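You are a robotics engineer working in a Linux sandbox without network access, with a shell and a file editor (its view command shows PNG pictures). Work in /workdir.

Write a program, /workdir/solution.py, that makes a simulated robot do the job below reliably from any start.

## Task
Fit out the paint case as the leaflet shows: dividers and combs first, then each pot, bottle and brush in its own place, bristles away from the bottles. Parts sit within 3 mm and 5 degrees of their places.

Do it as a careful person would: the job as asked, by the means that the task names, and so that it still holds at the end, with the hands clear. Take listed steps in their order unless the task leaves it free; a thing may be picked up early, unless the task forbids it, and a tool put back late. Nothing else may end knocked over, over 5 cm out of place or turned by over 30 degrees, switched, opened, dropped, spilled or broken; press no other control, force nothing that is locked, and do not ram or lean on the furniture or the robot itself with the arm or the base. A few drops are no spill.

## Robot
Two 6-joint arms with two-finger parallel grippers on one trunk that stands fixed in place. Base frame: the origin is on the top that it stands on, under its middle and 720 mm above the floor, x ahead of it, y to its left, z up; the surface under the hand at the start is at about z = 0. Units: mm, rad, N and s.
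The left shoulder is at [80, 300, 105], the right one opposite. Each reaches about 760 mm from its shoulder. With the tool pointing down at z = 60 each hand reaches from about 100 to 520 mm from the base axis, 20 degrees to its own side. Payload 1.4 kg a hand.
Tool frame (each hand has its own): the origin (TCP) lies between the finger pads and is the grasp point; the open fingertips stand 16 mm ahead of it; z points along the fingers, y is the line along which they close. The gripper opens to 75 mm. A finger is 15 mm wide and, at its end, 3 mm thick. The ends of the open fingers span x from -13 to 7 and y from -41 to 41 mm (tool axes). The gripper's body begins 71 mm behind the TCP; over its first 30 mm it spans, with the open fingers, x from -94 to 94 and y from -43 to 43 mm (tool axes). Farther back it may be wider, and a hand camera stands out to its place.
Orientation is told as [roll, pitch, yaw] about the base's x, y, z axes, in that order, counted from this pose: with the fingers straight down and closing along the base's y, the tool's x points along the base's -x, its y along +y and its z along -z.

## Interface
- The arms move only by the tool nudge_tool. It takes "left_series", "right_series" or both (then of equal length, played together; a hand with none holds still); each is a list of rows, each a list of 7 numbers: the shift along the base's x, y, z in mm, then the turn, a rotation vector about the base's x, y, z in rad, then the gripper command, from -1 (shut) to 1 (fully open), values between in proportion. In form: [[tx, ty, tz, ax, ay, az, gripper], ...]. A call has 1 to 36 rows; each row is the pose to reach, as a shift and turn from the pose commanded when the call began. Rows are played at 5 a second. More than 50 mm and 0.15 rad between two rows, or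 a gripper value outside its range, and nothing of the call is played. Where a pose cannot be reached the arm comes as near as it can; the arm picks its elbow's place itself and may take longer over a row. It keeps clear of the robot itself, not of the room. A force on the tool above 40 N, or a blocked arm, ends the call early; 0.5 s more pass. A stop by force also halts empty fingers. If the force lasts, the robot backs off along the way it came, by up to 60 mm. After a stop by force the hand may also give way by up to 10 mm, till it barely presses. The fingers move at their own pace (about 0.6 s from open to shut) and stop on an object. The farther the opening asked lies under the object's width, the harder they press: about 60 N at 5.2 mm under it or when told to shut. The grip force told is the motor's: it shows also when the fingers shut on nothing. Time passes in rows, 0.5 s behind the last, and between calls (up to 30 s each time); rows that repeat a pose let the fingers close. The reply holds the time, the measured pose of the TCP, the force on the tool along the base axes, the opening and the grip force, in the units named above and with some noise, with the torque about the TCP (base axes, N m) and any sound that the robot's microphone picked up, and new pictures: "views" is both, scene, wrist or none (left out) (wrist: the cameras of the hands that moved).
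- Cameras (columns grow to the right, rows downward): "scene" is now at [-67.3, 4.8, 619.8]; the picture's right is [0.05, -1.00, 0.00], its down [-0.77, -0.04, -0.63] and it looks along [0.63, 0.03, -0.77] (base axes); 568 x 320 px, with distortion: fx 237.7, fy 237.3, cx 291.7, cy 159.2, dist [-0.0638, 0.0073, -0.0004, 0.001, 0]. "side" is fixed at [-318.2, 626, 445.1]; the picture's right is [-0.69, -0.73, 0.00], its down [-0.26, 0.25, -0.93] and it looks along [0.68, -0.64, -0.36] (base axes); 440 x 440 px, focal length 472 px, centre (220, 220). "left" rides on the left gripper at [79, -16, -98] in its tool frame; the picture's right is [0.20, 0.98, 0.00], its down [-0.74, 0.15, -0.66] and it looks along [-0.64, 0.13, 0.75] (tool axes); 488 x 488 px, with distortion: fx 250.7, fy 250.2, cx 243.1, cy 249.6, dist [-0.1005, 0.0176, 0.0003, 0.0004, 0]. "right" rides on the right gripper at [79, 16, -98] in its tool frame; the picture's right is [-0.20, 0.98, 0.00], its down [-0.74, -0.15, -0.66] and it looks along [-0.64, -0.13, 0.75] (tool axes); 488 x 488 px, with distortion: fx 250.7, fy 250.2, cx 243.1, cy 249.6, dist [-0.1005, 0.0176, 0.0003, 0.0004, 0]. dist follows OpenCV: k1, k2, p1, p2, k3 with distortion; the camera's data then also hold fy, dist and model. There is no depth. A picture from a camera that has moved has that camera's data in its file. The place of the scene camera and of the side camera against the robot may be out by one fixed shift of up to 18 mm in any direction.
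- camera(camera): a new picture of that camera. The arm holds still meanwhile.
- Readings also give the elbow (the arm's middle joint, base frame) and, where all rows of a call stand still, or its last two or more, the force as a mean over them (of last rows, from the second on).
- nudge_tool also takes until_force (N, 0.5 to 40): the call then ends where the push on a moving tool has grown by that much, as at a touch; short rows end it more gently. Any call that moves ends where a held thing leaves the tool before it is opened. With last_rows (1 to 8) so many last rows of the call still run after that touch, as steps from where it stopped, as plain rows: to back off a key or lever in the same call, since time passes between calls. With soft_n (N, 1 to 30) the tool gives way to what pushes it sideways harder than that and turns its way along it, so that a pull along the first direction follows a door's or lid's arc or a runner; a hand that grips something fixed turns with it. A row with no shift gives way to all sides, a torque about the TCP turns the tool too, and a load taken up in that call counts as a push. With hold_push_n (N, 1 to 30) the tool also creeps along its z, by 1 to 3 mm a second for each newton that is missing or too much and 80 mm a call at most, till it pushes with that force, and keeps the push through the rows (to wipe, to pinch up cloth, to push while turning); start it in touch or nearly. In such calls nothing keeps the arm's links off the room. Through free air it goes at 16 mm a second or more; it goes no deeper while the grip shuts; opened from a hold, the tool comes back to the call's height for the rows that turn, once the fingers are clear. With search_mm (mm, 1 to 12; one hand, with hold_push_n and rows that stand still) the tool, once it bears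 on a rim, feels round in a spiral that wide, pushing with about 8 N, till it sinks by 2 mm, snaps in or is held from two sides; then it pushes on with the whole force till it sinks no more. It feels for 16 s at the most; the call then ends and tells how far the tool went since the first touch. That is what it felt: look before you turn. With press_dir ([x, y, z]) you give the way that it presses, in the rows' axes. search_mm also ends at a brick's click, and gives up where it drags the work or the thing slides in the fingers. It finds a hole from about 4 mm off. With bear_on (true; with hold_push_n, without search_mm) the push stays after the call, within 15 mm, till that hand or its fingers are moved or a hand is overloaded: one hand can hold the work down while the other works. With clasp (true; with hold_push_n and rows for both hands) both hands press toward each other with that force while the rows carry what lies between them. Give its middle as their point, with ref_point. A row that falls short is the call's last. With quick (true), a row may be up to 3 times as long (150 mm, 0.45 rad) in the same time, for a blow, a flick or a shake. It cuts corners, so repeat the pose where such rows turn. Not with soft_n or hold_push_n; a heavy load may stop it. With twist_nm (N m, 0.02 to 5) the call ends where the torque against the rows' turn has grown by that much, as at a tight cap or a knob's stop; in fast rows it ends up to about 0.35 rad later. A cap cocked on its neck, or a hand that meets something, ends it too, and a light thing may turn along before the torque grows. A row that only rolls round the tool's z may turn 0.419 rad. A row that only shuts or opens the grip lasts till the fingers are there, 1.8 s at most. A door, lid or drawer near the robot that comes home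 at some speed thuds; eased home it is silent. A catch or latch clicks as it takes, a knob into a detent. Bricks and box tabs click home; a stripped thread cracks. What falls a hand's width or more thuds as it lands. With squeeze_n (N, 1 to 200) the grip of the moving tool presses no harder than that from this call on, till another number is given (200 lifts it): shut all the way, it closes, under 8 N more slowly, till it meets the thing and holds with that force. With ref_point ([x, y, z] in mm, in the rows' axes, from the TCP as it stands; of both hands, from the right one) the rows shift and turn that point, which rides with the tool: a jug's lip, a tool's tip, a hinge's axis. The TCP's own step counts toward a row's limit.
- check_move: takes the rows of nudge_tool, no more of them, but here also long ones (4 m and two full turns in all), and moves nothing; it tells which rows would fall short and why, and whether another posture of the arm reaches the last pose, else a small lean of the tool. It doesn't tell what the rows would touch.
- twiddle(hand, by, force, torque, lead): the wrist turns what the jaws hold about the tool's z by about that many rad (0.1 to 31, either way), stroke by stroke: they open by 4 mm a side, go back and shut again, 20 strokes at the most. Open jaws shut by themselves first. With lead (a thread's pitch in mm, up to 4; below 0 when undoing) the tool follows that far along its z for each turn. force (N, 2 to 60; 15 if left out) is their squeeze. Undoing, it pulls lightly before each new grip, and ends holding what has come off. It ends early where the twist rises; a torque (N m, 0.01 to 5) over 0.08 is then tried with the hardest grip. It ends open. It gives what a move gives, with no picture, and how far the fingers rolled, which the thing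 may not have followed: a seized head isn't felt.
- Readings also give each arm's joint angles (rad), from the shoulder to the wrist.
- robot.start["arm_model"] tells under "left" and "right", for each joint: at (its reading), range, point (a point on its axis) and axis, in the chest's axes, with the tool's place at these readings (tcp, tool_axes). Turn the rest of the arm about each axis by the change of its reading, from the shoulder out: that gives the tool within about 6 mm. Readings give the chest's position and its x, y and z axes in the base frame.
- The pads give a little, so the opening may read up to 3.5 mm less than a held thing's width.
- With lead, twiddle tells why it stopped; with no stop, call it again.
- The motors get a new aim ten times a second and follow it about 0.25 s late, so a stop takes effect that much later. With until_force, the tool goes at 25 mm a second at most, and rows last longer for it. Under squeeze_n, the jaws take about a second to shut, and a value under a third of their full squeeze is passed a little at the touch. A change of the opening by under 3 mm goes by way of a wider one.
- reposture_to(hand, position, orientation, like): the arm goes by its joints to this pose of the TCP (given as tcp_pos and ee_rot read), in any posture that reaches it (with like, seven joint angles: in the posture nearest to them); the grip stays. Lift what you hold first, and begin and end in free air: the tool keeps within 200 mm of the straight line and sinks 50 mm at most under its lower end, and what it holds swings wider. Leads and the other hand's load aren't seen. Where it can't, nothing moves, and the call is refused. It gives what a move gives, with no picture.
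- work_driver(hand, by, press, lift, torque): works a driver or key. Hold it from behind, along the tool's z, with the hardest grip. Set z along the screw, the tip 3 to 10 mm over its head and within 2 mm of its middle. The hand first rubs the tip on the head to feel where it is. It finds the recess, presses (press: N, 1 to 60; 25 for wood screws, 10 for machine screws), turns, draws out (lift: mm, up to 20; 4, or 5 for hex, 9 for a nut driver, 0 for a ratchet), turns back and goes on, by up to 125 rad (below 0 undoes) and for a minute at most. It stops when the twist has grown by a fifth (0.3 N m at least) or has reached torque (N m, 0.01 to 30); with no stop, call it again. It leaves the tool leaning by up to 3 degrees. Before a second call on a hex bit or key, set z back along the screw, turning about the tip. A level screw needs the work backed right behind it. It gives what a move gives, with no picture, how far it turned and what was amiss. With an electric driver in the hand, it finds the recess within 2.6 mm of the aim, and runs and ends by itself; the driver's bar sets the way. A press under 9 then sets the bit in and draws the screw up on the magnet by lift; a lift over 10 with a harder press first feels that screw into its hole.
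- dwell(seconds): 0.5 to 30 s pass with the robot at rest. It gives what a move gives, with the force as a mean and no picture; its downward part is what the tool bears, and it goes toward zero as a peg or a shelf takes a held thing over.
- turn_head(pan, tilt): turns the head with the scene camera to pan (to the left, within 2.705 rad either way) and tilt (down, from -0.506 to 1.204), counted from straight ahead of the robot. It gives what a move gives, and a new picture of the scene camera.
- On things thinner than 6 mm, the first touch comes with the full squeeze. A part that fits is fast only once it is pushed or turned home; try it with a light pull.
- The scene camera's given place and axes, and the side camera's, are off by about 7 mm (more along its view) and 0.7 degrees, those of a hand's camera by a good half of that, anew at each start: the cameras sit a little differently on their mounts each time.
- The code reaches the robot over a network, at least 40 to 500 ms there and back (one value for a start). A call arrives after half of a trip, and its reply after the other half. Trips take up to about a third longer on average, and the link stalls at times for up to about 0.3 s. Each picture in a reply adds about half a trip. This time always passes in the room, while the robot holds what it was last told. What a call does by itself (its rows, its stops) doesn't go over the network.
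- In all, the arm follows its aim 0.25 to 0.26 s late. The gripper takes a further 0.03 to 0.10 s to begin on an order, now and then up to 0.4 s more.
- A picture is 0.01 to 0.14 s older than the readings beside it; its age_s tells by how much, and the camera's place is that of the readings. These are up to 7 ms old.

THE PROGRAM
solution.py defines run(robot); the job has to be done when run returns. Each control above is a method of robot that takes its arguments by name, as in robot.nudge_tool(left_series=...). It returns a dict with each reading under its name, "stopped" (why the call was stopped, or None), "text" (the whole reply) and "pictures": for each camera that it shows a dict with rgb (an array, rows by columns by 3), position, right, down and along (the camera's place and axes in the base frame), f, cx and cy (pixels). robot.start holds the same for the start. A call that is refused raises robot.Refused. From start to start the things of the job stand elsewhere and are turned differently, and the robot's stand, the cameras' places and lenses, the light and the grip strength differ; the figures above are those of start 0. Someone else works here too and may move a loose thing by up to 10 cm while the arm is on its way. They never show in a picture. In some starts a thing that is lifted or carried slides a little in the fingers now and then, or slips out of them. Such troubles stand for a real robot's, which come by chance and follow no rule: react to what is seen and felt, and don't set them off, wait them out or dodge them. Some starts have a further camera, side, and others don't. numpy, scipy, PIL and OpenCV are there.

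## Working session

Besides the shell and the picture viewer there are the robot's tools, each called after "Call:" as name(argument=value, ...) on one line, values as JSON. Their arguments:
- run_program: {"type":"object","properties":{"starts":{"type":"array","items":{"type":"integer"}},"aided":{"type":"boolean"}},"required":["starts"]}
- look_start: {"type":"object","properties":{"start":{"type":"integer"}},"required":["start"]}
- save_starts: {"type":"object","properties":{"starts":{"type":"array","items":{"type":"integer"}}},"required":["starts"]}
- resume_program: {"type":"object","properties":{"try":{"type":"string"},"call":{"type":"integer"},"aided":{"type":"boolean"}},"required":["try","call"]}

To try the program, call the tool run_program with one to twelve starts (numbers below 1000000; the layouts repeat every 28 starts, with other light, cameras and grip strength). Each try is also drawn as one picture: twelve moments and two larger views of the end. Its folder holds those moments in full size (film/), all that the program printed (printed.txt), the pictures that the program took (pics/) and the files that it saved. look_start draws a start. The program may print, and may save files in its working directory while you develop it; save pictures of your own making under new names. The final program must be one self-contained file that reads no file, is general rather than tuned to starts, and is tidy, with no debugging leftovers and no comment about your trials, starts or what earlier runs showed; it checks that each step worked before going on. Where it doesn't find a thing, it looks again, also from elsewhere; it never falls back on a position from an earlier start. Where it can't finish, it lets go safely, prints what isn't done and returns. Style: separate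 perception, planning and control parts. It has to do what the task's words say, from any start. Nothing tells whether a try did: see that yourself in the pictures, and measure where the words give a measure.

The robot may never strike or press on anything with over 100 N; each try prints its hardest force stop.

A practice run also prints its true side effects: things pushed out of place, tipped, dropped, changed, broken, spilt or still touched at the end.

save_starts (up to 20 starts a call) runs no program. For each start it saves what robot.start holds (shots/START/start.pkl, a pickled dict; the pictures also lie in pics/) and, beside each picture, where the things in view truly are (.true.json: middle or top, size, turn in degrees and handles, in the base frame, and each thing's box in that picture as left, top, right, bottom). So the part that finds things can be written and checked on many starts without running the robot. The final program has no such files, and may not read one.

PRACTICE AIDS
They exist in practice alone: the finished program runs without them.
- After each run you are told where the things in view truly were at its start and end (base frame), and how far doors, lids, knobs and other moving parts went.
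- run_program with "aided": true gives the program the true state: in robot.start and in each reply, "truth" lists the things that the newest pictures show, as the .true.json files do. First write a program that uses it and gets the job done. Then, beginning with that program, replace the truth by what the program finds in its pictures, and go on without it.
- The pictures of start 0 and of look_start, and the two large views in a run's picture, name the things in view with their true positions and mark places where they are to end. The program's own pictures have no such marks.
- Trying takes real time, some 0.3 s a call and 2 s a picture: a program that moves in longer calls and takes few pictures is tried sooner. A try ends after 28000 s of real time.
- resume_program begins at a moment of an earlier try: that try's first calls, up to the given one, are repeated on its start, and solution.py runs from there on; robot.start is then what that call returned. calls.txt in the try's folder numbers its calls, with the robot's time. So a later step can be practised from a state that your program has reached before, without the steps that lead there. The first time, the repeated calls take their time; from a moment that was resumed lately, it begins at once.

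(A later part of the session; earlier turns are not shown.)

```bash
cd /workdir && cat src/80* src/90*
```

```text
# =============================================================================
# The job
# =============================================================================

ATTEMPTS = 7
GOOD, TOLERABLE = 1.5, 2.2  # mm from the place; a degree of tilt counts as 0.7 mm


def nearest(poses, pose):
    return min(poses, key=lambda other: norm(difference(other, pose) * (1, 1, 1, 100, 100, 100)))


def parked(arm):
    return norm(arm.q - PARKED) < 0.2


def misfit(error):
    return max(norm(error[:3]), 0.7 * np.degrees(norm(error[3:])))


class Job:
    def __init__(self, robot):
        self.robot, self.world = robot, World()
        self.arms = [Arm(robot, hand) for hand in HANDS]
        self.arms[0].other, self.arms[1].other = self.arms[::-1]

    # ---- getting about

    def load_of(self, arm):
        return next(iter(self.world.contents(arm)), None)

    def move(self, arm, q, alone=True):
        """Takes an arm to a posture by a clear way. As a rule it is out over the table alone."""
        other, load = arm.other, self.load_of(arm)
        if alone:
            self.park(other)
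        route = plan_route(Room(self.world, arm, arm.opening, load, load and load.seat, other=(other.q, other.width)), q)
        if route is None:
            raise Trouble(f"there is no clear way for the {arm.hand} arm")
        arm.travel(route)

    def park(self, arm):
        if parked(arm):
            return
        if self.world.case.known:
            self.move(arm, PARKED, alone=False)
        else:
            arm.travel([np.r_[q, TUCKED[1:]] for q in (arm.q[0], -1.6)] + [PARKED])

    def withdraw(self, arm):
        """Takes a hand, with what it still holds, up and out of the work."""
        load = self.load_of(arm)
        if load and arm.width < load.span(load.grip) - 3.6:
            self.note_drop(load)
        elif load:
            height = RIM + 15 - apply(load.pose, load.bulk)[:, 2].min()
            if height > 0:
                arm.work(raised(arm.pose, height), pace=6)
        if not self.load_of(arm) and (arm.pose[2, 3] < 110 or not (parked(arm) or parked(arm.other))):
            arm.open_to(max(arm.opening, 20))
            arm.back_off(LOOK_BACK)

    def note_drop(self, part):
        """A part that has left the fingers is likeliest in its place, where it came from, or under the hand."""
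        print(f"The {part.name} slipped out of the fingers.")
        below, part.tumbled = levelled(part.pose, part.rest), True
        for holder, seat in ((self.world.case, part.place), part.origin, (None, below)):
            part.holder, part.seat, part.sure = holder, seat, False
            if norm(difference(part.pose, below)[:2]) < 25:
                break

    # ---- getting to know the table and the arms

    def survey(self):
        """Looks for the missing things with the head's camera, with the arms out of its sight."""
        for arm in self.arms:
            self.park(arm)
        for pan, tilt in ((0, 1.0), (0.5, 0.95), (-0.5, 0.95)):
            if self.world.missing():
                picture = self.robot.turn_head(pan=pan, tilt=tilt)["pictures"]["scene"]
                view = View(picture, camera_pose(picture))
                robot = [solid for arm in self.arms for solid in arm.solids(arm.q, arm.width)]
                self.world.survey(view.covered([(TRUNK, SAME), *robot]))

    def views_of(self, points, count, distance=220):
        """Views of some points from well above, from the free hand that is best placed."""
        arms = [arm for arm in self.arms if not self.load_of(arm)]
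        arm = min(arms, key=lambda arm: abs(norm(points.mean(0) - arm.base) - 300) + 20 * min(1, -arm.q[0]))
        for q in viewpoints(self.world, arm, points, count, distance):
            arm.opening = FULL_OPENING
            self.move(arm, q)
            yield arm.look()

    def sweep(self, thing, first=(300, 0)):
        """Looks for a thing with the hands' cameras, patch by patch, outward from a point."""
        world = self.world
        right, left = world.area[1]
        for patch in sorted(grid((150, 400), np.arange(right + 120, left, 190)), key=lambda patch: norm(patch - first)):
            views = self.views_of(grid(*(np.linspace(*about(middle, 200), 4) for middle in patch), [10]), 1 + 2 * thing.tumbled)
            if thing.tumbled:
                world.make_out(list(views), thing, [about(middle, 400) for middle in patch])
            for view in views:
                sighting = world.seek(world.amid(view, thing), thing, world.area)
                if striking(sighting):
                    world.stand_up(thing, sighting.pose)
            if thing.known:
                note("swept", thing.name, thing.pose[:3, 3])
                return

    def calibrate(self, arm, doubt):
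        world, case = self.world, self.world.case
        for _ in range(3):
            shots, sightings = [], []
            for q in viewpoints(world, arm, apply(case.pose, CASE.edge_points[::20]), 6, 230):
                self.move(arm, q)
                shots.append((arm.picture(), arm.q))
            arm.calibration.mount = mount = fit_mount([picture for picture, _ in shots], FULL_OPENING, arm.hand)
            for picture, q in shots:
                tool = arm.calibration.tool(q)
                view = View(picture, tool @ mount, [(gripper_shape(FULL_OPENING), tool)])
                sighting = locate(view, CASE, case.pose, (20, 20, 15, 0.05, 0.05, 0.05))
                if sighting.edges > 0.7:
                    sightings.append((q, inverse(view.pose) @ sighting.pose))
            while len(sightings) >= 4:
                pose, misfits = arm.calibration.learn(sightings, case.pose, doubt)
                note("calibrated", arm.hand, len(sightings), misfits, arm.calibration.offsets * 57, difference(case.pose, pose)[[0, 1, 5]])
                if misfits.max() < 5:
                    world.correct(pose)
                    case.sure = True
                    return
                del sightings[misfits.argmax()]
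            self.park(arm)
            arm.calibration, doubt = Calibration(arm.hand), (15, 15, 0.02)
            case.seat = None
            self.survey()
            if not case.known:
                break
        raise Trouble(f"the {arm.hand} hand's camera doesn't find the case")

    def prepare(self):
        """Finds the case, learns the arms' errors on it, and sees all other things from close by."""
        world = self.world
        for search in (self.survey, self.survey, lambda: self.sweep(world.case)):
            if not world.case.known:
                search()
        if not world.case.known:
            raise Trouble("the case is nowhere to be seen")
        if not world.leaflet.known:
            world.leaflet.put(planar(*world.case.pose[:2, 3]) @ planar(115, -30))
        first, second = self.arms if world.case.pose[1, 3] > 0 else self.arms[::-1]
        self.calibrate(second, (15, 15, 0.02))
        self.calibrate(first, (2, 2, 0.005))
        checkpoint("calibrated")
        others = [thing for thing in world.standing() if thing not in (world.case, world.leaflet)]
        self.check_on(sorted(others, key=lambda thing: norm(thing.pose[:3, 3] - first.base) if thing.known else np.inf))

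    # ---- looking

    def sight(self, view, thing, widely=False):
        """Finds a thing that rests on the table, with what it holds, in a view from a hand."""
        world, view = self.world, self.world.amid(view, thing)
        sighting = locate(view, world.assembly(thing), *at_rest(thing, thing.pose))
        if thing.kind == "pot" and sighting.pose is not None:
            flipped = sighting.pose @ twist(np.r_[0, 0, 0, np.pi * X], thing.shape.middle)
            other_way = locate(view, thing.shape, flipped, IN_PLACE)
            sighting = other_way if other_way.score > sighting.score + 0.2 else sighting
        if convincing(sighting) and not thing.sure and not world.possible(thing, sighting.pose):
            sighting = NOTHING
        if widely or not convincing(sighting) and not thing.tumbled:
            sighting = best_of([sighting, world.seek(view, thing, [about(middle, 300) for middle in thing.pose[:2, 3]])])
        if convincing(sighting):
            thing.put(nearest(turned(thing, [sighting.pose]), thing.pose))
        return convincing(sighting)

    def locate_held(self, view, part, pose, doubt):
        """The sighting of a part in its holder."""
        return locate(view.behind([(self.world.assembly(part.holder, part), part.holder.pose)]), part.shape, pose, doubt)

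    def sight_held_by(self, view, part):
        """Finds a part in its holder, whose pose the view has just shown."""
        for doubt in (IN_PLACE if part.holder is self.world.case else IN_SLOT, NEAR_PLACE)[:2 - part.tumbled]:
            sighting = self.locate_held(view, part, part.pose, doubt)
            if convincing(sighting):
                part.put(sighting.pose, part.holder)
                return True
        return False

    def sight_in_hand(self, view, part):
        """Finds the part between the fingers, where it may have slid. The colours behind it would mislead."""
        axes = [0, 2, 1, 3, 5, 4] if part.by_edges(part.grip) else range(6)
        loosely, tightly = np.take(IN_HAND, axes), np.take(AS_GRIPPED, axes)
        sighting = locate(view, part.shape, part.pose, loosely, tint=0)
        if sighting.pose is not None and misfit(difference(part.pose, sighting.pose)) > 2.8:
            again = [locate(view, part.shape, pose, doubt, tint=0)
                     for pose, doubt in ((part.pose, tightly), (part.pose, loosely), (sighting.pose, loosely))]
            sighting = max([sighting, *again], key=lambda sighting: sighting.edges)
        if sighting.edges > 0.6:
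            part.put(sighting.pose, part.holder)
        return sighting.edges > 0.6

    def look_over(self, thing):
        """Looks from well above for a thing near where it should be."""
        world, views = self.world, []
        corners = np.vstack(world.assembly(thing).corner_sets)
        around = apply(thing.pose, corners[thinned(len(corners), 40)])
        for view in self.views_of(around + 80 * thing.tumbled * circle(len(around)), 3):
            views.append(view)
            held = thing.holder and self.sight(view, thing.holder) and self.sight_held_by(view, thing)
            if held or not thing.tumbled and self.sight(view, thing, widely=True):
                if thing is world.brush_rack:
                    world.sort_brushes(view)
                thing.sure = True
                return True
        if thing.kind:
            before, thing.tumbled = thing.tumbled, True
            thing.sure = world.make_out(views, thing, [about(middle, 400) for middle in thing.pose[:2, 3]])
            thing.tumbled = thing.sure or before
            note("made out", thing.name, thing.sure, apply(thing.pose, thing.shape.middle), thing.pose[:3, 2])
        return thing.sure

    def find(self, thing):
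        """Makes sure of a thing: looks for it near where it should be, and then all over the table."""
        before, thing.sure = (thing.holder, thing.seat), False
        if thing.known and self.look_over(thing):
            return
        first = thing.pose[:2, 3] if thing.known else (300, 0)
        for search in (self.survey, self.survey, lambda: self.sweep(thing, first)):
            self.world.forget(thing)
            search()
            if thing.known and self.look_over(thing):
                return
        thing.holder, thing.seat = before
        thing.tumbled = bool(thing.kind)
        self.world.decoys.clear()
        raise Impasse(f"the {thing.name} is nowhere to be seen")

    def check_on(self, things):
        """Makes sure of things that aren't needed yet."""
        for thing in things:
            try:
                self.find(thing)
            except Trouble as trouble:
                print(f"For now, {trouble}.")

    # ---- picking up and setting down

    def face(self, part):
        """Brings a hand before the part and sees it from there. Gives the plan for its move."""
        world = self.world
        for _ in range(8):
            for thing in (part.holder, part):
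                if thing and not thing.sure:
                    self.find(thing)
                    self.check_on(world.touched_by(thing) if thing.tumbled else [])
            base, before = part.holder or part, part.pose
            plan, opening = plan_transfer(world, self.arms, part)
            note("plan", part.name, plan.arm and plan.arm.hand, plan.cost, plan.relay, opening, plan.arm and difference(SAME, plan.grip @ frame(rotation=POINTING_DOWN)))
            if plan.arm is None:
                base.sure = part.sure = False
                raise Impasse(f"the {part.name} is out of reach")
            arm = plan.arm
            arm.opening = opening
            self.move(arm, arm.joints(backed_off(plan.source @ plan.grip, LOOK_BACK)))
            view = arm.look()
            if not self.sight(view, base) and not base.tumbled:
                base.sure = False
            elif part.holder and not self.sight_held_by(view, part):
                part.sure = False
            else:
                source = nearest(turned(part, [part.pose]), before) @ inverse(before) @ plan.source
                if norm(difference(source, plan.source) * (1, 1, 1, 50, 50, 50)) < 14:
                    if arm.admits(arm.q, arm.joints(source @ plan.grip)):
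                        return plan._replace(source=source)
                    note("not admitted", arm.q)
                    arm.snags.append(arm.q)
        raise Trouble(f"the {part.name} can't be made out")

    def take(self, arm, part, pose, grip):
        """Shuts the fingers on a part that has this pose. They draw it to their middle."""
        opening, span = arm.opening, part.span(grip)
        note("at grip", difference(pose @ grip, arm.pose) * DEG)
        arm.open_to(0)
        note("width", arm.width, difference(pose @ grip, arm.pose) * DEG)
        if not -3.6 < arm.width - span < 2:
            arm.open_to(min(opening + max(0, arm.width - span), FULL_OPENING))
            part.sure = not part.tumbled
            raise Trouble(f"the {part.name} wasn't gripped")
        seat = inverse(arm.pose) @ pose
        part.holder, part.grip, part.tumbled = arm, grip, False
        part.seat = frame(seat[:3, 3] - (apply(seat, grip[:3, 3]) @ Y) * Y, grip[:3, :3].T)

    def pick(self, part):
        plan = self.face(part)
        arm, tool = plan.arm, plan.source @ plan.grip
        tips = apply(tool, np.vstack(gripper_shape(arm.opening).corner_sets))
        above_foot = tips[:, 2].min() - apply(part.pose, part.bulk)[:, 2].min()
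        if above_foot < 7 and not part.holder:
            arm.settle(backed_off(tool, 45), raised(tool, 7))
            arm.lower(tool, most=8 if above_foot < 2.5 else 2)
        else:
            arm.settle(backed_off(tool, 45), tool)
        part.origin = part.holder, part.seat
        self.take(arm, part, plan.source, plan.grip)
        if not plan.relay:
            part.place = nearest(turned(part, [part.place]), inverse(self.world.case.pose) @ plan.target)
        arm.glide(raised(arm.pose, LIFT))
        return plan

    def hand_over(self, part, pose, grip):
        """Holds a part out in a pose, and has the other hand take it."""
        giver, taker, opening = part.holder, part.holder.other, part.span(part.grip) + part.gap
        self.move(giver, giver.joints(pose @ inverse(part.seat)))
        self.sight_in_hand(giver.look(), part)
        taker.opening = part.width + part.gap
        for aside in (0, 30, -30):
            self.move(taker, taker.joints(part.pose @ grip @ frame((0, aside, -LOOK_BACK))), alone=False)
            sighting = locate(taker.look().behind(giver.solids(giver.q, giver.width)), part.shape, part.pose, IN_OTHER_HAND, 0)
            note("other hand", sighting.edges, sighting.score)
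            if sighting.edges > 0.65:
                break
        else:
            raise Trouble(f"the {taker.hand} hand's camera doesn't find the {part.name}")
        tool = sighting.pose @ grip
        taker.settle(backed_off(tool, 45), tool)
        self.take(taker, part, sighting.pose, grip)
        giver.open_to(opening)
        giver.back_off(LOOK_BACK)
        self.reconsider(part)

    def let_go(self, part, pose, holder):
        arm = part.holder
        arm.open_to(part.span(part.grip) + 0.75 * part.gap)
        part.put(pose, holder)
        arm.back_off(LOOK_BACK)

    def set_down(self, part, pose):
        """Brings a held part to rest on the table."""
        if pose is None:
            raise Trouble(f"there is no room to set the {part.name} down")
        arm = part.holder
        self.move(arm, arm.joints(raised(pose @ inverse(part.seat), LIFT)))
        self.sight_in_hand(arm.look(), part)
        tool = pose @ inverse(part.seat)
        arm.settle(raised(tool, 8), within=(4, 4, 4))
        arm.lower(tool, most=17)
        self.let_go(part, frame((*part.pose[:2, 3], pose[2, 3]), pose[:3, :3]), None)

    # ---- fitting

    def holding(self, part, pose):
        """The tool's pose that gives the held part a pose in the case."""
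        return self.world.case.pose @ pose @ inverse(part.seat)

    def line_up(self, part):
        """Holds the part over its place, and sees both in one picture."""
        arm, case, height = part.holder, self.world.case, 0
        for _ in range(4):
            hover = raised(over(part, part.place), height)
            expected = self.holding(part, hover)
            self.move(arm, arm.joints(expected))
            view = arm.look()
            in_hand, case.sure = self.sight_in_hand(view, part), self.sight(view, case)
            if not (in_hand and case.sure):
                height = 30 - height
            elif norm(difference(expected, self.holding(part, hover))[:3]) < 10:
                return
        raise Trouble(f"the {part.name} can't be lined up with its place")

    def follow(self, part):
        """Sees whether a long part has turned in the fingers, as it does without force where an end is blocked."""
        view, seat = part.holder.look().behind([(CASE, self.world.case.pose)]), part.seat
        if self.sight_in_hand(view, part) and norm(rotvec(part.seat @ inverse(seat))) < 0.02:
            part.seat = seat

    def insert(self, part):
        arm, case = part.holder, self.world.case
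        first, *steps = way_in(part, part.place, side_of(arm, case.pose @ part.place))
        start, aside = first.poses[0], planar(*part.trim)
        arm.settle(*(self.holding(part, aside @ pose) for pose in (raised(start, 10), start)), within=(1.3, 1.3, 3), tries=4)
        note("  over", apply(inverse(case.pose) @ part.pose, first.mark) - apply(start, first.mark))
        for step in steps:
            goal = step.poses[-1]
            for shift in (SAME, *step.shifts):
                poses = step.poses if shift is SAME else (start, *step.poses)
                arm.work(*(self.holding(part, shift @ aside @ pose) for pose in poses))
                if part.kind == "long":
                    self.follow(part)
                miss = apply(inverse(case.pose) @ part.pose, step.mark) - apply(goal, step.mark)
                note("  step", [s is step for s in steps].index(True), miss, "slack", step.slack, difference(case.pose @ goal, part.pose)[3:] * 57)
                if miss[2] < step.slack:
                    start, aside = goal, between(SAME, shift, 0.6) @ aside
                    break
            else:
                raise Trouble(f"the {part.name} doesn't go in")
        home = self.holding(part, planar(*part.trim) @ part.place if part.loose else aside @ part.place)
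        if part.loose:
            arm.settle(raised(home, 1.2), within=(0.9, 1.1, 3) if part.round else (4, 0.7, 3.5), tries=7)
        else:
            arm.lower(home)
        height = arm.pose[2, 3] - home[2, 3]
        note("  home", height, difference(case.pose @ part.place, part.pose) * DEG)
        if height > 6:
            raise Trouble(f"the {part.name} sticks")

    # ---- checking

    def measure(self, view, part):
        """The motion from a part's place to where a view of the case shows it, or None."""
        case = self.world.case
        if not self.sight_held_by(view, part):
            return None
        middle = frame(part.shape.middle)
        error = difference(part.place @ middle, part.seat @ middle)
        if part.loose and abs(error[2]) < 4 and misfit(error) < 7:
            seated = self.locate_held(view, part, case.pose @ part.place, SEATED)
            if seated.edges > 0.5:
                error = difference(part.place @ middle, inverse(case.pose) @ seated.pose @ middle)
        note("  measured", part.name, error * DEG)
        return error

    def view_from_aside(self, arm):
        """A view from a hand that has just let go, from beside where it stands."""
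        room, aside = Room(self.world, arm, arm.opening), np.sign(CAMERA_MOUNT[arm.hand][1, 3])
        for shift in (45 * aside, -75 * aside):
            q = arm.calibration.joints(arm.pose @ frame((0, shift, -10)))
            if strain(q) < np.inf and room.at(q) > 12:
                self.move(arm, q)
                break
        return arm.look()

    def inspect(self, part, views=()):
        """Sees whether a part sits in its place. While that is in doubt, more views are taken."""
        case, errors = self.world.case, []
        part.fitted = False
        for view in itertools.chain(views, self.views_of(apply(case.pose @ part.place, part.bulk), 3, 170)):
            error = self.measure(view, part) if self.sight(view, case) else None
            if error is not None:
                errors.append(error)
                if misfit(np.median(errors, 0)) < GOOD or len(errors) == 3:
                    break
        if not errors:
            part.sure = False
            raise Trouble(f"the {part.name} doesn't show in its place")
        error = np.median(errors, 0)
        note("inspected", part.name, error * DEG)
        if misfit(error) > TOLERABLE:
            if part.loose and misfit(error) < 6:
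                part.trim = np.clip(part.trim - 0.4 * error[:2] * (part.round, 1), -3, 3)
            raise Trouble(f"the {part.name} isn't in its place")
        part.seat, part.fitted = part.place, True

    def review(self):
        """Looks over the whole case, and once more at each part that may have been disturbed."""
        case = self.world.case
        errors = {part: [] for part in self.world.parts if part.fitted and part.loose}
        for view in self.views_of(apply(case.pose, CASE.edge_points[::20]), 2, 200):
            for part in errors if self.sight(view, case) else ():
                error, part.seat = self.measure(view, part), part.place
                errors[part] += [] if error is None else [error]
        return [part for part, seen in errors.items() if not seen or misfit(np.mean(seen, 0)) > TOLERABLE]

    # ---- the order of work

    def reconsider(self, part):
        """Chooses anew how to stand at the place of a held part; where no stance will do, sets the part down."""
        arm = part.holder
        target = MovePlanner(self.world, [arm], part).fitting(arm, part.grip)[1]
        if target is None:
            self.set_down(part, plan_setting_down(self.world, part))
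        else:
            part.place = inverse(self.world.case.pose) @ target

    def attempt(self, part):
        """One try at fitting a part, from wherever it is."""
        world = self.world
        if not world.case.sure:
            self.find(world.case)
        if part.holder is world.case and part.fitted:
            return self.inspect(part)
        if part.holder in self.arms:
            self.reconsider(part)
        for _ in range(5):
            if part.holder not in self.arms:
                places = world.free_places(part)
                part.place = nearest(places, part.place) if part.holder is world.case else places[0]
                plan = self.pick(part)
                if plan.onward is not None:
                    self.hand_over(part, plan.target, plan.onward)
                elif plan.relay:
                    self.set_down(part, plan.target)
        arm = part.holder
        if arm not in self.arms:
            raise Trouble(f"the {part.name} can't be brought within reach of its place")
        self.line_up(part)
        checkpoint("lined up " + part.name)
        self.insert(part)
        self.let_go(part, world.case.pose @ part.place, world.case)
        self.inspect(part, [self.view_from_aside(arm)])

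    def recover(self, regrip):
        """Clears up after a failed try: the hands come out of the work, and may set down what they hold."""
        for arm in self.arms:
            arm.relax()
            self.withdraw(arm)
        for part in self.world.parts:
            if part.holder in self.arms and regrip:
                self.set_down(part, plan_setting_down(self.world, part))

    def fit(self, part):
        """Fits a part, in several tries if need be. Some of the later ones begin with a new grip."""
        troubles = []
        while len(troubles) < ATTEMPTS and sum(isinstance(trouble, Impasse) for trouble in troubles) < 2:
            try:
                if troubles:
                    self.recover(regrip=len(troubles) in (2, 4, 6))
                self.attempt(part)
                break
            except Trouble as trouble:
                troubles.append(trouble)
                print(f"Try {len(troubles)}: {trouble}.")
                note("TROUBLE", part.name, trouble)
                for arm in self.arms if part.holder is not self.world.case else ():
                    arm.snags.append(arm.q)
        else:
            part.fitted = False
            self.recover(regrip=True)
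        for arm in self.arms:
            arm.snags.clear()
        checkpoint("done " + part.name)

    def work(self):
        """Goes through the leaflet's steps. A step is only begun when the one before is complete."""
        for kinds in (["long"], ["short", "comb"], ["pot", "bottle", "brush"]):
            parts = [part for part in self.world.parts if part.kind in kinds]
            for part in parts * 3:
                if not part.fitted:
                    self.fit(part)
            if not all(part.fitted for part in parts):
                return
        for part in self.review():
            self.fit(part)

    def finish(self):
        """Sets down what is still held, takes the hands clear, and tells how things stand."""
        for step in (lambda: self.recover(regrip=True), *(lambda arm=arm: self.park(arm) for arm in self.arms)):
            try:
                step()
            except Trouble as trouble:
                print(f"At the end, {trouble}.")
        undone = [part.name for part in self.world.parts if not part.fitted]
        print(f"Not done: {', '.join(undone)}." if undone else "The paint case is fitted out.")


def run(robot):
    job = Job(robot)
    try:
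        job.prepare()
        job.work()
    except (Trouble, robot.Refused) as trouble:
        print(f"Giving up: {trouble}.")
    job.finish()
```

```bash
cd /workdir && ls runs/037_start51 runs/037_start51/film | head -50; cat runs/037_start51/printed.txt; cat dev/build.sh; cat dev/e2.py; cat dev/loose.py
```

```text
runs/037_start51:
calls.txt
film
film.png
log.pkl
log.txt
pics
printed.txt
solution.py
state_100.pkl
state_117.pkl
state_133.pkl
state_148.pkl
state_157.pkl
state_167.pkl
state_177.pkl
state_204.pkl
state_213.pkl
state_245.pkl
state_254.pkl
state_285.pkl
state_294.pkl
state_306.pkl
state_316.pkl
state_328.pkl
state_337.pkl
state_347.pkl
state_358.pkl
state_486.pkl
state_51.pkl
state_511.pkl
state_524.pkl
state_532.pkl
state_544.pkl
state_555.pkl
state_566.pkl
state_575.pkl
state_587.pkl
state_596.pkl
state_608.pkl
state_625.pkl
state_635.pkl
state_644.pkl
state_659.pkl
state_670.pkl
state_680.pkl
state_689.pkl
state_705.pkl
state_745.pkl
state_782.pkl
Try 1: the right arm was stopped: out of reach.
Try 1: the green brush isn't in its place.
Try 2: the green brush isn't in its place.
Try 1: the red brush isn't in its place.
Try 1: the black brush isn't in its place.
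Try 1: the blue brush isn't in its place.
Try 1: the green brush isn't in its place.
The paint case is fitted out.
calls 985 wall 3460
#!/bin/bash
# dev/build.sh [experiment file]; without one: the final program
cd /workdir
if [ -z "$1" ]; then cat src/*.py | grep -vE '^\s*(note|checkpoint)\(' > solution.py; else cat src/*.py dev/hooks.py "$1" > solution.py; fi
python -c "compile(open('/workdir/solution.py').read(),'s','exec')" && wc -l solution.py
def run(robot):
    job = begin(robot)
    try:
        job.prepare(); checkpoint('prepared')
        job.work()
    except Exception: traceback.print_exc()
    dump()
    job.finish()
    dump(); print('calls', CALLS[0], 'wall %.0f' % (time.time() - T0))
# python dev/loose.py run : joint-based residual at home against the measured error, for pots and brushes
import sys,glob,re,numpy as np
np.set_printoptions(precision=1,suppress=True,linewidth=200)
A={'pot':[],'brush':[]}
for d in sorted(glob.glob('/workdir/runs/'+sys.argv[1]+'_*')):
    home=None; trim={}
    for l in open(d+'/log.txt'):
        m=re.match(r'\d+ plan .* (left|right) ',l)
        if m: hand=m[1]
        m=re.match(r'\d+ +home \S+ \[(.*)\]',l)
        if m: home=np.array(m[1].split(),float)
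        m=re.match(r'(\d+) inspected (\w+ (pot|brush)) \[(.*)\]',l)
        if m and home is not None:
            e=np.array(m[4].split(),float); A[m[3]].append(np.r_[home[:3],e[:2],e[:2]-home[:2]])
            if len(sys.argv)>2 and np.abs(A[m[3]][-1][5:]).max()>float(sys.argv[2]): print(d[-7:],m[1],m[2],hand,home[:3],e[:2],e[:2]-home[:2])
            home=None
for k,a in A.items():
    a=np.array(a); print(k,len(a),'home xyz, measured xy, diff xy: mean',a.mean(0),'sd',a.std(0))
```

```bash
cd /workdir && ls -t dev | head -60; cat dev/hooks.py; cat dev/truth.py; grep -h "inspected.*pot\|inspected.*brush" runs/037_start5[01]/log.txt | head -70
```

```text
lodged2.py
lodged.py
e5.py
map.py
hooks.py
way.py
e6.py
drops.py
passing.py
e4.py
e3.py
mkstate.py
inhand.py
right.py
fallen.py
off.py
t.py
show.py
heldroute.py
build.sh
plans.py
ed.py
probe.pkl
track.py
loose.py
e2.py
brushfit.py
brushviews.pkl
brushviews.py
events.py
potfit.py
harness.py
decomp.py
placed.py
truth.py
tr.py
stat.py
evalin.py
multi.py
leaf.npy
e1.py
t5.py
sub.py
t6.py
t4.py
sight.pkl
t3.py
t2.py
exp_dither.py
ba_parts.py
lib.py
finger2.pkl
cal_finger2.py
exp_base.py
stiff.py
finger.pkl
cal_finger.py
leaf.py
cal_arm2.py
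armobs.pkl


# ---------------------------------------------------------------- development hooks
import pickle, time, traceback, os
np.set_printoptions(precision=2, suppress=True, linewidth=220)
LOGF = open('log.txt', 'w') if not globals().get('OFFLINE') else None
CALLS = [0]; REPLIES = []; T0 = time.time(); JOB = [None]
DEG = np.array([1, 1, 1, 57.3, 57.3, 57.3])
def note(*a):
    print(CALLS[0], *['%.2f' % x if isinstance(x, float) else x for x in a], file=LOGF, flush=True)
class Spy:
    def __init__(s, robot): s._r = robot; s.start = robot.start; s.Refused = robot.Refused; s._keep('start', {}, robot.start)
    def _keep(s, name, kw, r):
        r = dict(r); r['pictures'] = {k: {a: b for a, b in p.items() if a != 'rgb'} for k, p in r.get('pictures', {}).items()}
        REPLIES.append((CALLS[0], name, kw, r))
    def __getattr__(s, name):
        def call(**kw):
            t = time.time(); r = getattr(s._r, name)(**kw); CALLS[0] += 1; r['wall'] = time.time() - t; s._keep(name, kw, r)
            if r.get('stopped') or 'out of reach' in r['text'] or 'sound' in r['text'].lower(): note('!!', name, r.get('stopped'), [l for l in r['text'].split('\n') if 'reach' in l or 'sound' in l.lower()])
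            return r
        return call
def state_of(job):
    ident = lambda h: None if h is None else getattr(h, 'name', None) or h.hand
    plain = lambda o, skip: {k: v for k, v in vars(o).items() if k not in skip}
    return dict(call=CALLS[0], area=job.world.area, nextdoor=[P for _, P in job.world.bounds[2:]], things={t.name: (ident(t.holder), plain(t, ('holder', 'origin', 'shape', 'symmetries', 'bulk', 'places', 'grips', 'mouth', 'width', 'kind', 'round', 'rest', 'turns', 'opening', 'gap', 'flat', 'attitudes'))) for t in job.world.things},
                arms={a.hand: (plain(a, ('robot', 'other', 'calibration', 'picture')), dict(vars(a.calibration))) for a in job.arms})
def checkpoint(tag=''):
    pickle.dump(state_of(JOB[0]), open('state_%d.pkl' % CALLS[0], 'wb')); note('checkpoint', tag, 'wall %.0f' % (time.time() - T0))
    if tag.startswith('done') or tag == 'prepared': dump()
def restore(job, st):
    if isinstance(st, str): st = pickle.load(open(st, 'rb'))
    by = {t.name: t for t in job.world.things} | {a.hand: a for a in job.arms}
    for n, (h, v) in st['things'].items():
        if n in by: vars(by[n]).update(v); by[n].holder = by.get(h)
    for h, (v, c) in st['arms'].items(): vars(by[h]).update(v); vars(by[h].calibration).update(c)
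    for p in job.world.parts:
        if p.place is None: p.place = p.places[0]
    CALLS[0] = st['call']
    job.world.area = st.get('area', AREA); job.world.bounds = job.world.bounds[:2] + [(NEXT_DOOR, P) for P in st.get('nextdoor', ())]
    for p in job.world.parts:
        if p.holder in job.arms: p.origin = None, SAME
LOOKS = []
_look = Arm.look
def look(self, *a, **k):
    v = _look(self, *a, **k); LOOKS.append(pickle.loads(pickle.dumps((CALLS[0], self.hand, state_of(JOB[0]))))); return v
Arm.look = look
FITS = []
_locate = locate
def locate(view, shape, pose, doubt, tint=1.0):
    t = time.process_time(); s = _locate(view, shape, pose, doubt, tint)
    if view.size[0] == view.size[1]:
        names = [t.name for t in JOB[0].world.things if t.shape is (shape.members[0][0] if isinstance(shape, Group) else shape)]
        note('  locate', names[:1], 'none' if s.pose is None else 'e%.2f c%.2f s%.2f sh%.2f' % (s.edges, s.colour, s.score, s.shown),
             '' if s.pose is None else difference(np.eye(4), inverse(pose) @ s.pose) * DEG, '%.1fs' % (time.process_time() - t))
    if s.pose is not None: FITS.append((CALLS[0], s.score, view.project(apply(s.pose, visible_edges(view, shape, s.pose)[0])).astype(np.float32)))
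    return s
def dump():
    pickle.dump(dict(replies=REPLIES, looks=LOOKS, fits=FITS), open('log.pkl', 'wb'))
def begin(robot, state=None):
    job = JOB[0] = Job(Spy(robot))
    if state:
        restore(job, '/workdir/runs/' + state)
        reply = job.robot.dwell(seconds=0.5)
        for a in job.arms:
            q = a.q; a.read(reply)
            if np.abs(q - a.q).max() > 0.01: note('resync', a.hand, q - a.q); a.aim = a.aim + a.q - q
    return job
# truth helpers (aided runs)
def kind_of(n): return next((k for k in ('case','long','short','comb','pot','bottle') if k in n),None)
_W=World()
def true_case(truth):
    "pose of the case, sharpened by the dividers and combs that sit in it"
    c=[t for t in truth if 'case' in t['name']]
    if not c: return None
    c=c[0]; P=planar(*c['centre'][:2],np.radians(c['yaw']+90)); A=[[1,0,0],[0,1,0],[0,0,1/.0175]]; b=[0,0,0]
    for t in truth:
        k=kind_of(t['name'])
        if k in('long','short','comb'):
            p=apply(inverse(P),t['centre']); part=_W.of_kind(k)[0]
            g=min((apply(pl,part.shape.middle) for pl in part.places),key=lambda g:norm(g-p))
            if norm(g-p)<3.5 and abs(g[2]-p[2])<1.2:
                A+=[[.75,0,-.75*g[1]],[0,.75,.75*g[0]]]; b+=list(.75*(p-g)[:2])
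    return P@planar(*np.linalg.lstsq(np.array(A,float),np.array(b,float),rcond=None)[0])
def true_of(truth,part,near):
    key={'long':'long','short':'short','comb':'comb'}.get(part.kind,part.name.split()[0])
    ts=[t for t in truth if key in t['name'] and kind_of(t['name'])==part.kind]
    return min(ts,key=lambda t:norm(np.array(t['centre'])-near)) if ts else None
315 inspected red pot [ 0.08  1.24 -0.02 -0.01  0.01 -0.  ]
344 inspected orange pot [-0.57  1.91 -0.03  0.    0.01  0.  ]
369 inspected yellow pot [ 0.82  0.05 -0.01  0.   -0.    0.  ]
405 inspected green pot [ 1.   -1.36  0.01  0.01  0.01 -0.  ]
433 inspected blue pot [ 0.83  0.06  0.01  0.   -0.   -0.  ]
455 inspected purple pot [ 0.31  0.49  0.01 -0.    0.01 -0.  ]
553 inspected black brush [ 0.23 -0.19  0.05  0.01  0.   -0.08]
575 inspected blue brush [ 0.33  0.98  0.02 -0.01 -0.    0.22]
595 inspected green brush [ 0.56  0.81 -0.    0.    0.    0.04]
612 inspected red brush [-0.4  -0.5   0.07  0.03  0.    0.11]
358 inspected red pot [-0.33  0.78  0.01 -0.02  0.    0.  ]
511 inspected orange pot [ 1.71  0.89 -0.01 -0.    0.01 -0.  ]
532 inspected yellow pot [-0.44 -0.31  0.    0.    0.    0.  ]
555 inspected green pot [-0.76 -0.56 -0.04 -0.01  0.01  0.  ]
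575 inspected blue pot [ 0.22 -0.08 -0.01 -0.    0.    0.  ]
596 inspected purple pot [ 0.48 -1.13 -0.02  0.    0.01  0.  ]
670 inspected black brush [ 0.43 -0.77  0.19 -0.02 -0.    0.05]
689 inspected blue brush [ 0.28 -0.77  0.14  0.05 -0.   -0.09]
725 inspected green brush [ 0.25  2.26  0.1   0.14 -0.   -0.3 ]
767 inspected green brush [-0.07 -2.91  0.03  0.06 -0.   -0.26]
796 inspected green brush [-0.8   1.04 -0.16  0.01 -0.   -0.03]
830 inspected red brush [ 0.94  2.18 -0.1  -0.   -0.   -0.04]
860 inspected red brush [ 0.1  -0.17 -0.01 -0.02 -0.   -0.12]
876 inspected black brush [-0.04  3.54  0.03  0.25 -0.   -0.56]
899 inspected black brush [-0.19 -1.37 -0.05  0.07 -0.   -0.28]
909 inspected blue brush [ 0.14  3.76  0.11  0.2  -0.   -0.45]
938 inspected blue brush [-0.27 -1.21  0.02  0.02 -0.   -0.33]
947 inspected green brush [ 0.24  5.56  0.07 -0.03 -0.    0.14]
979 inspected green brush [-0.46 -1.29  0.04  0.   -0.   -0.23]
```

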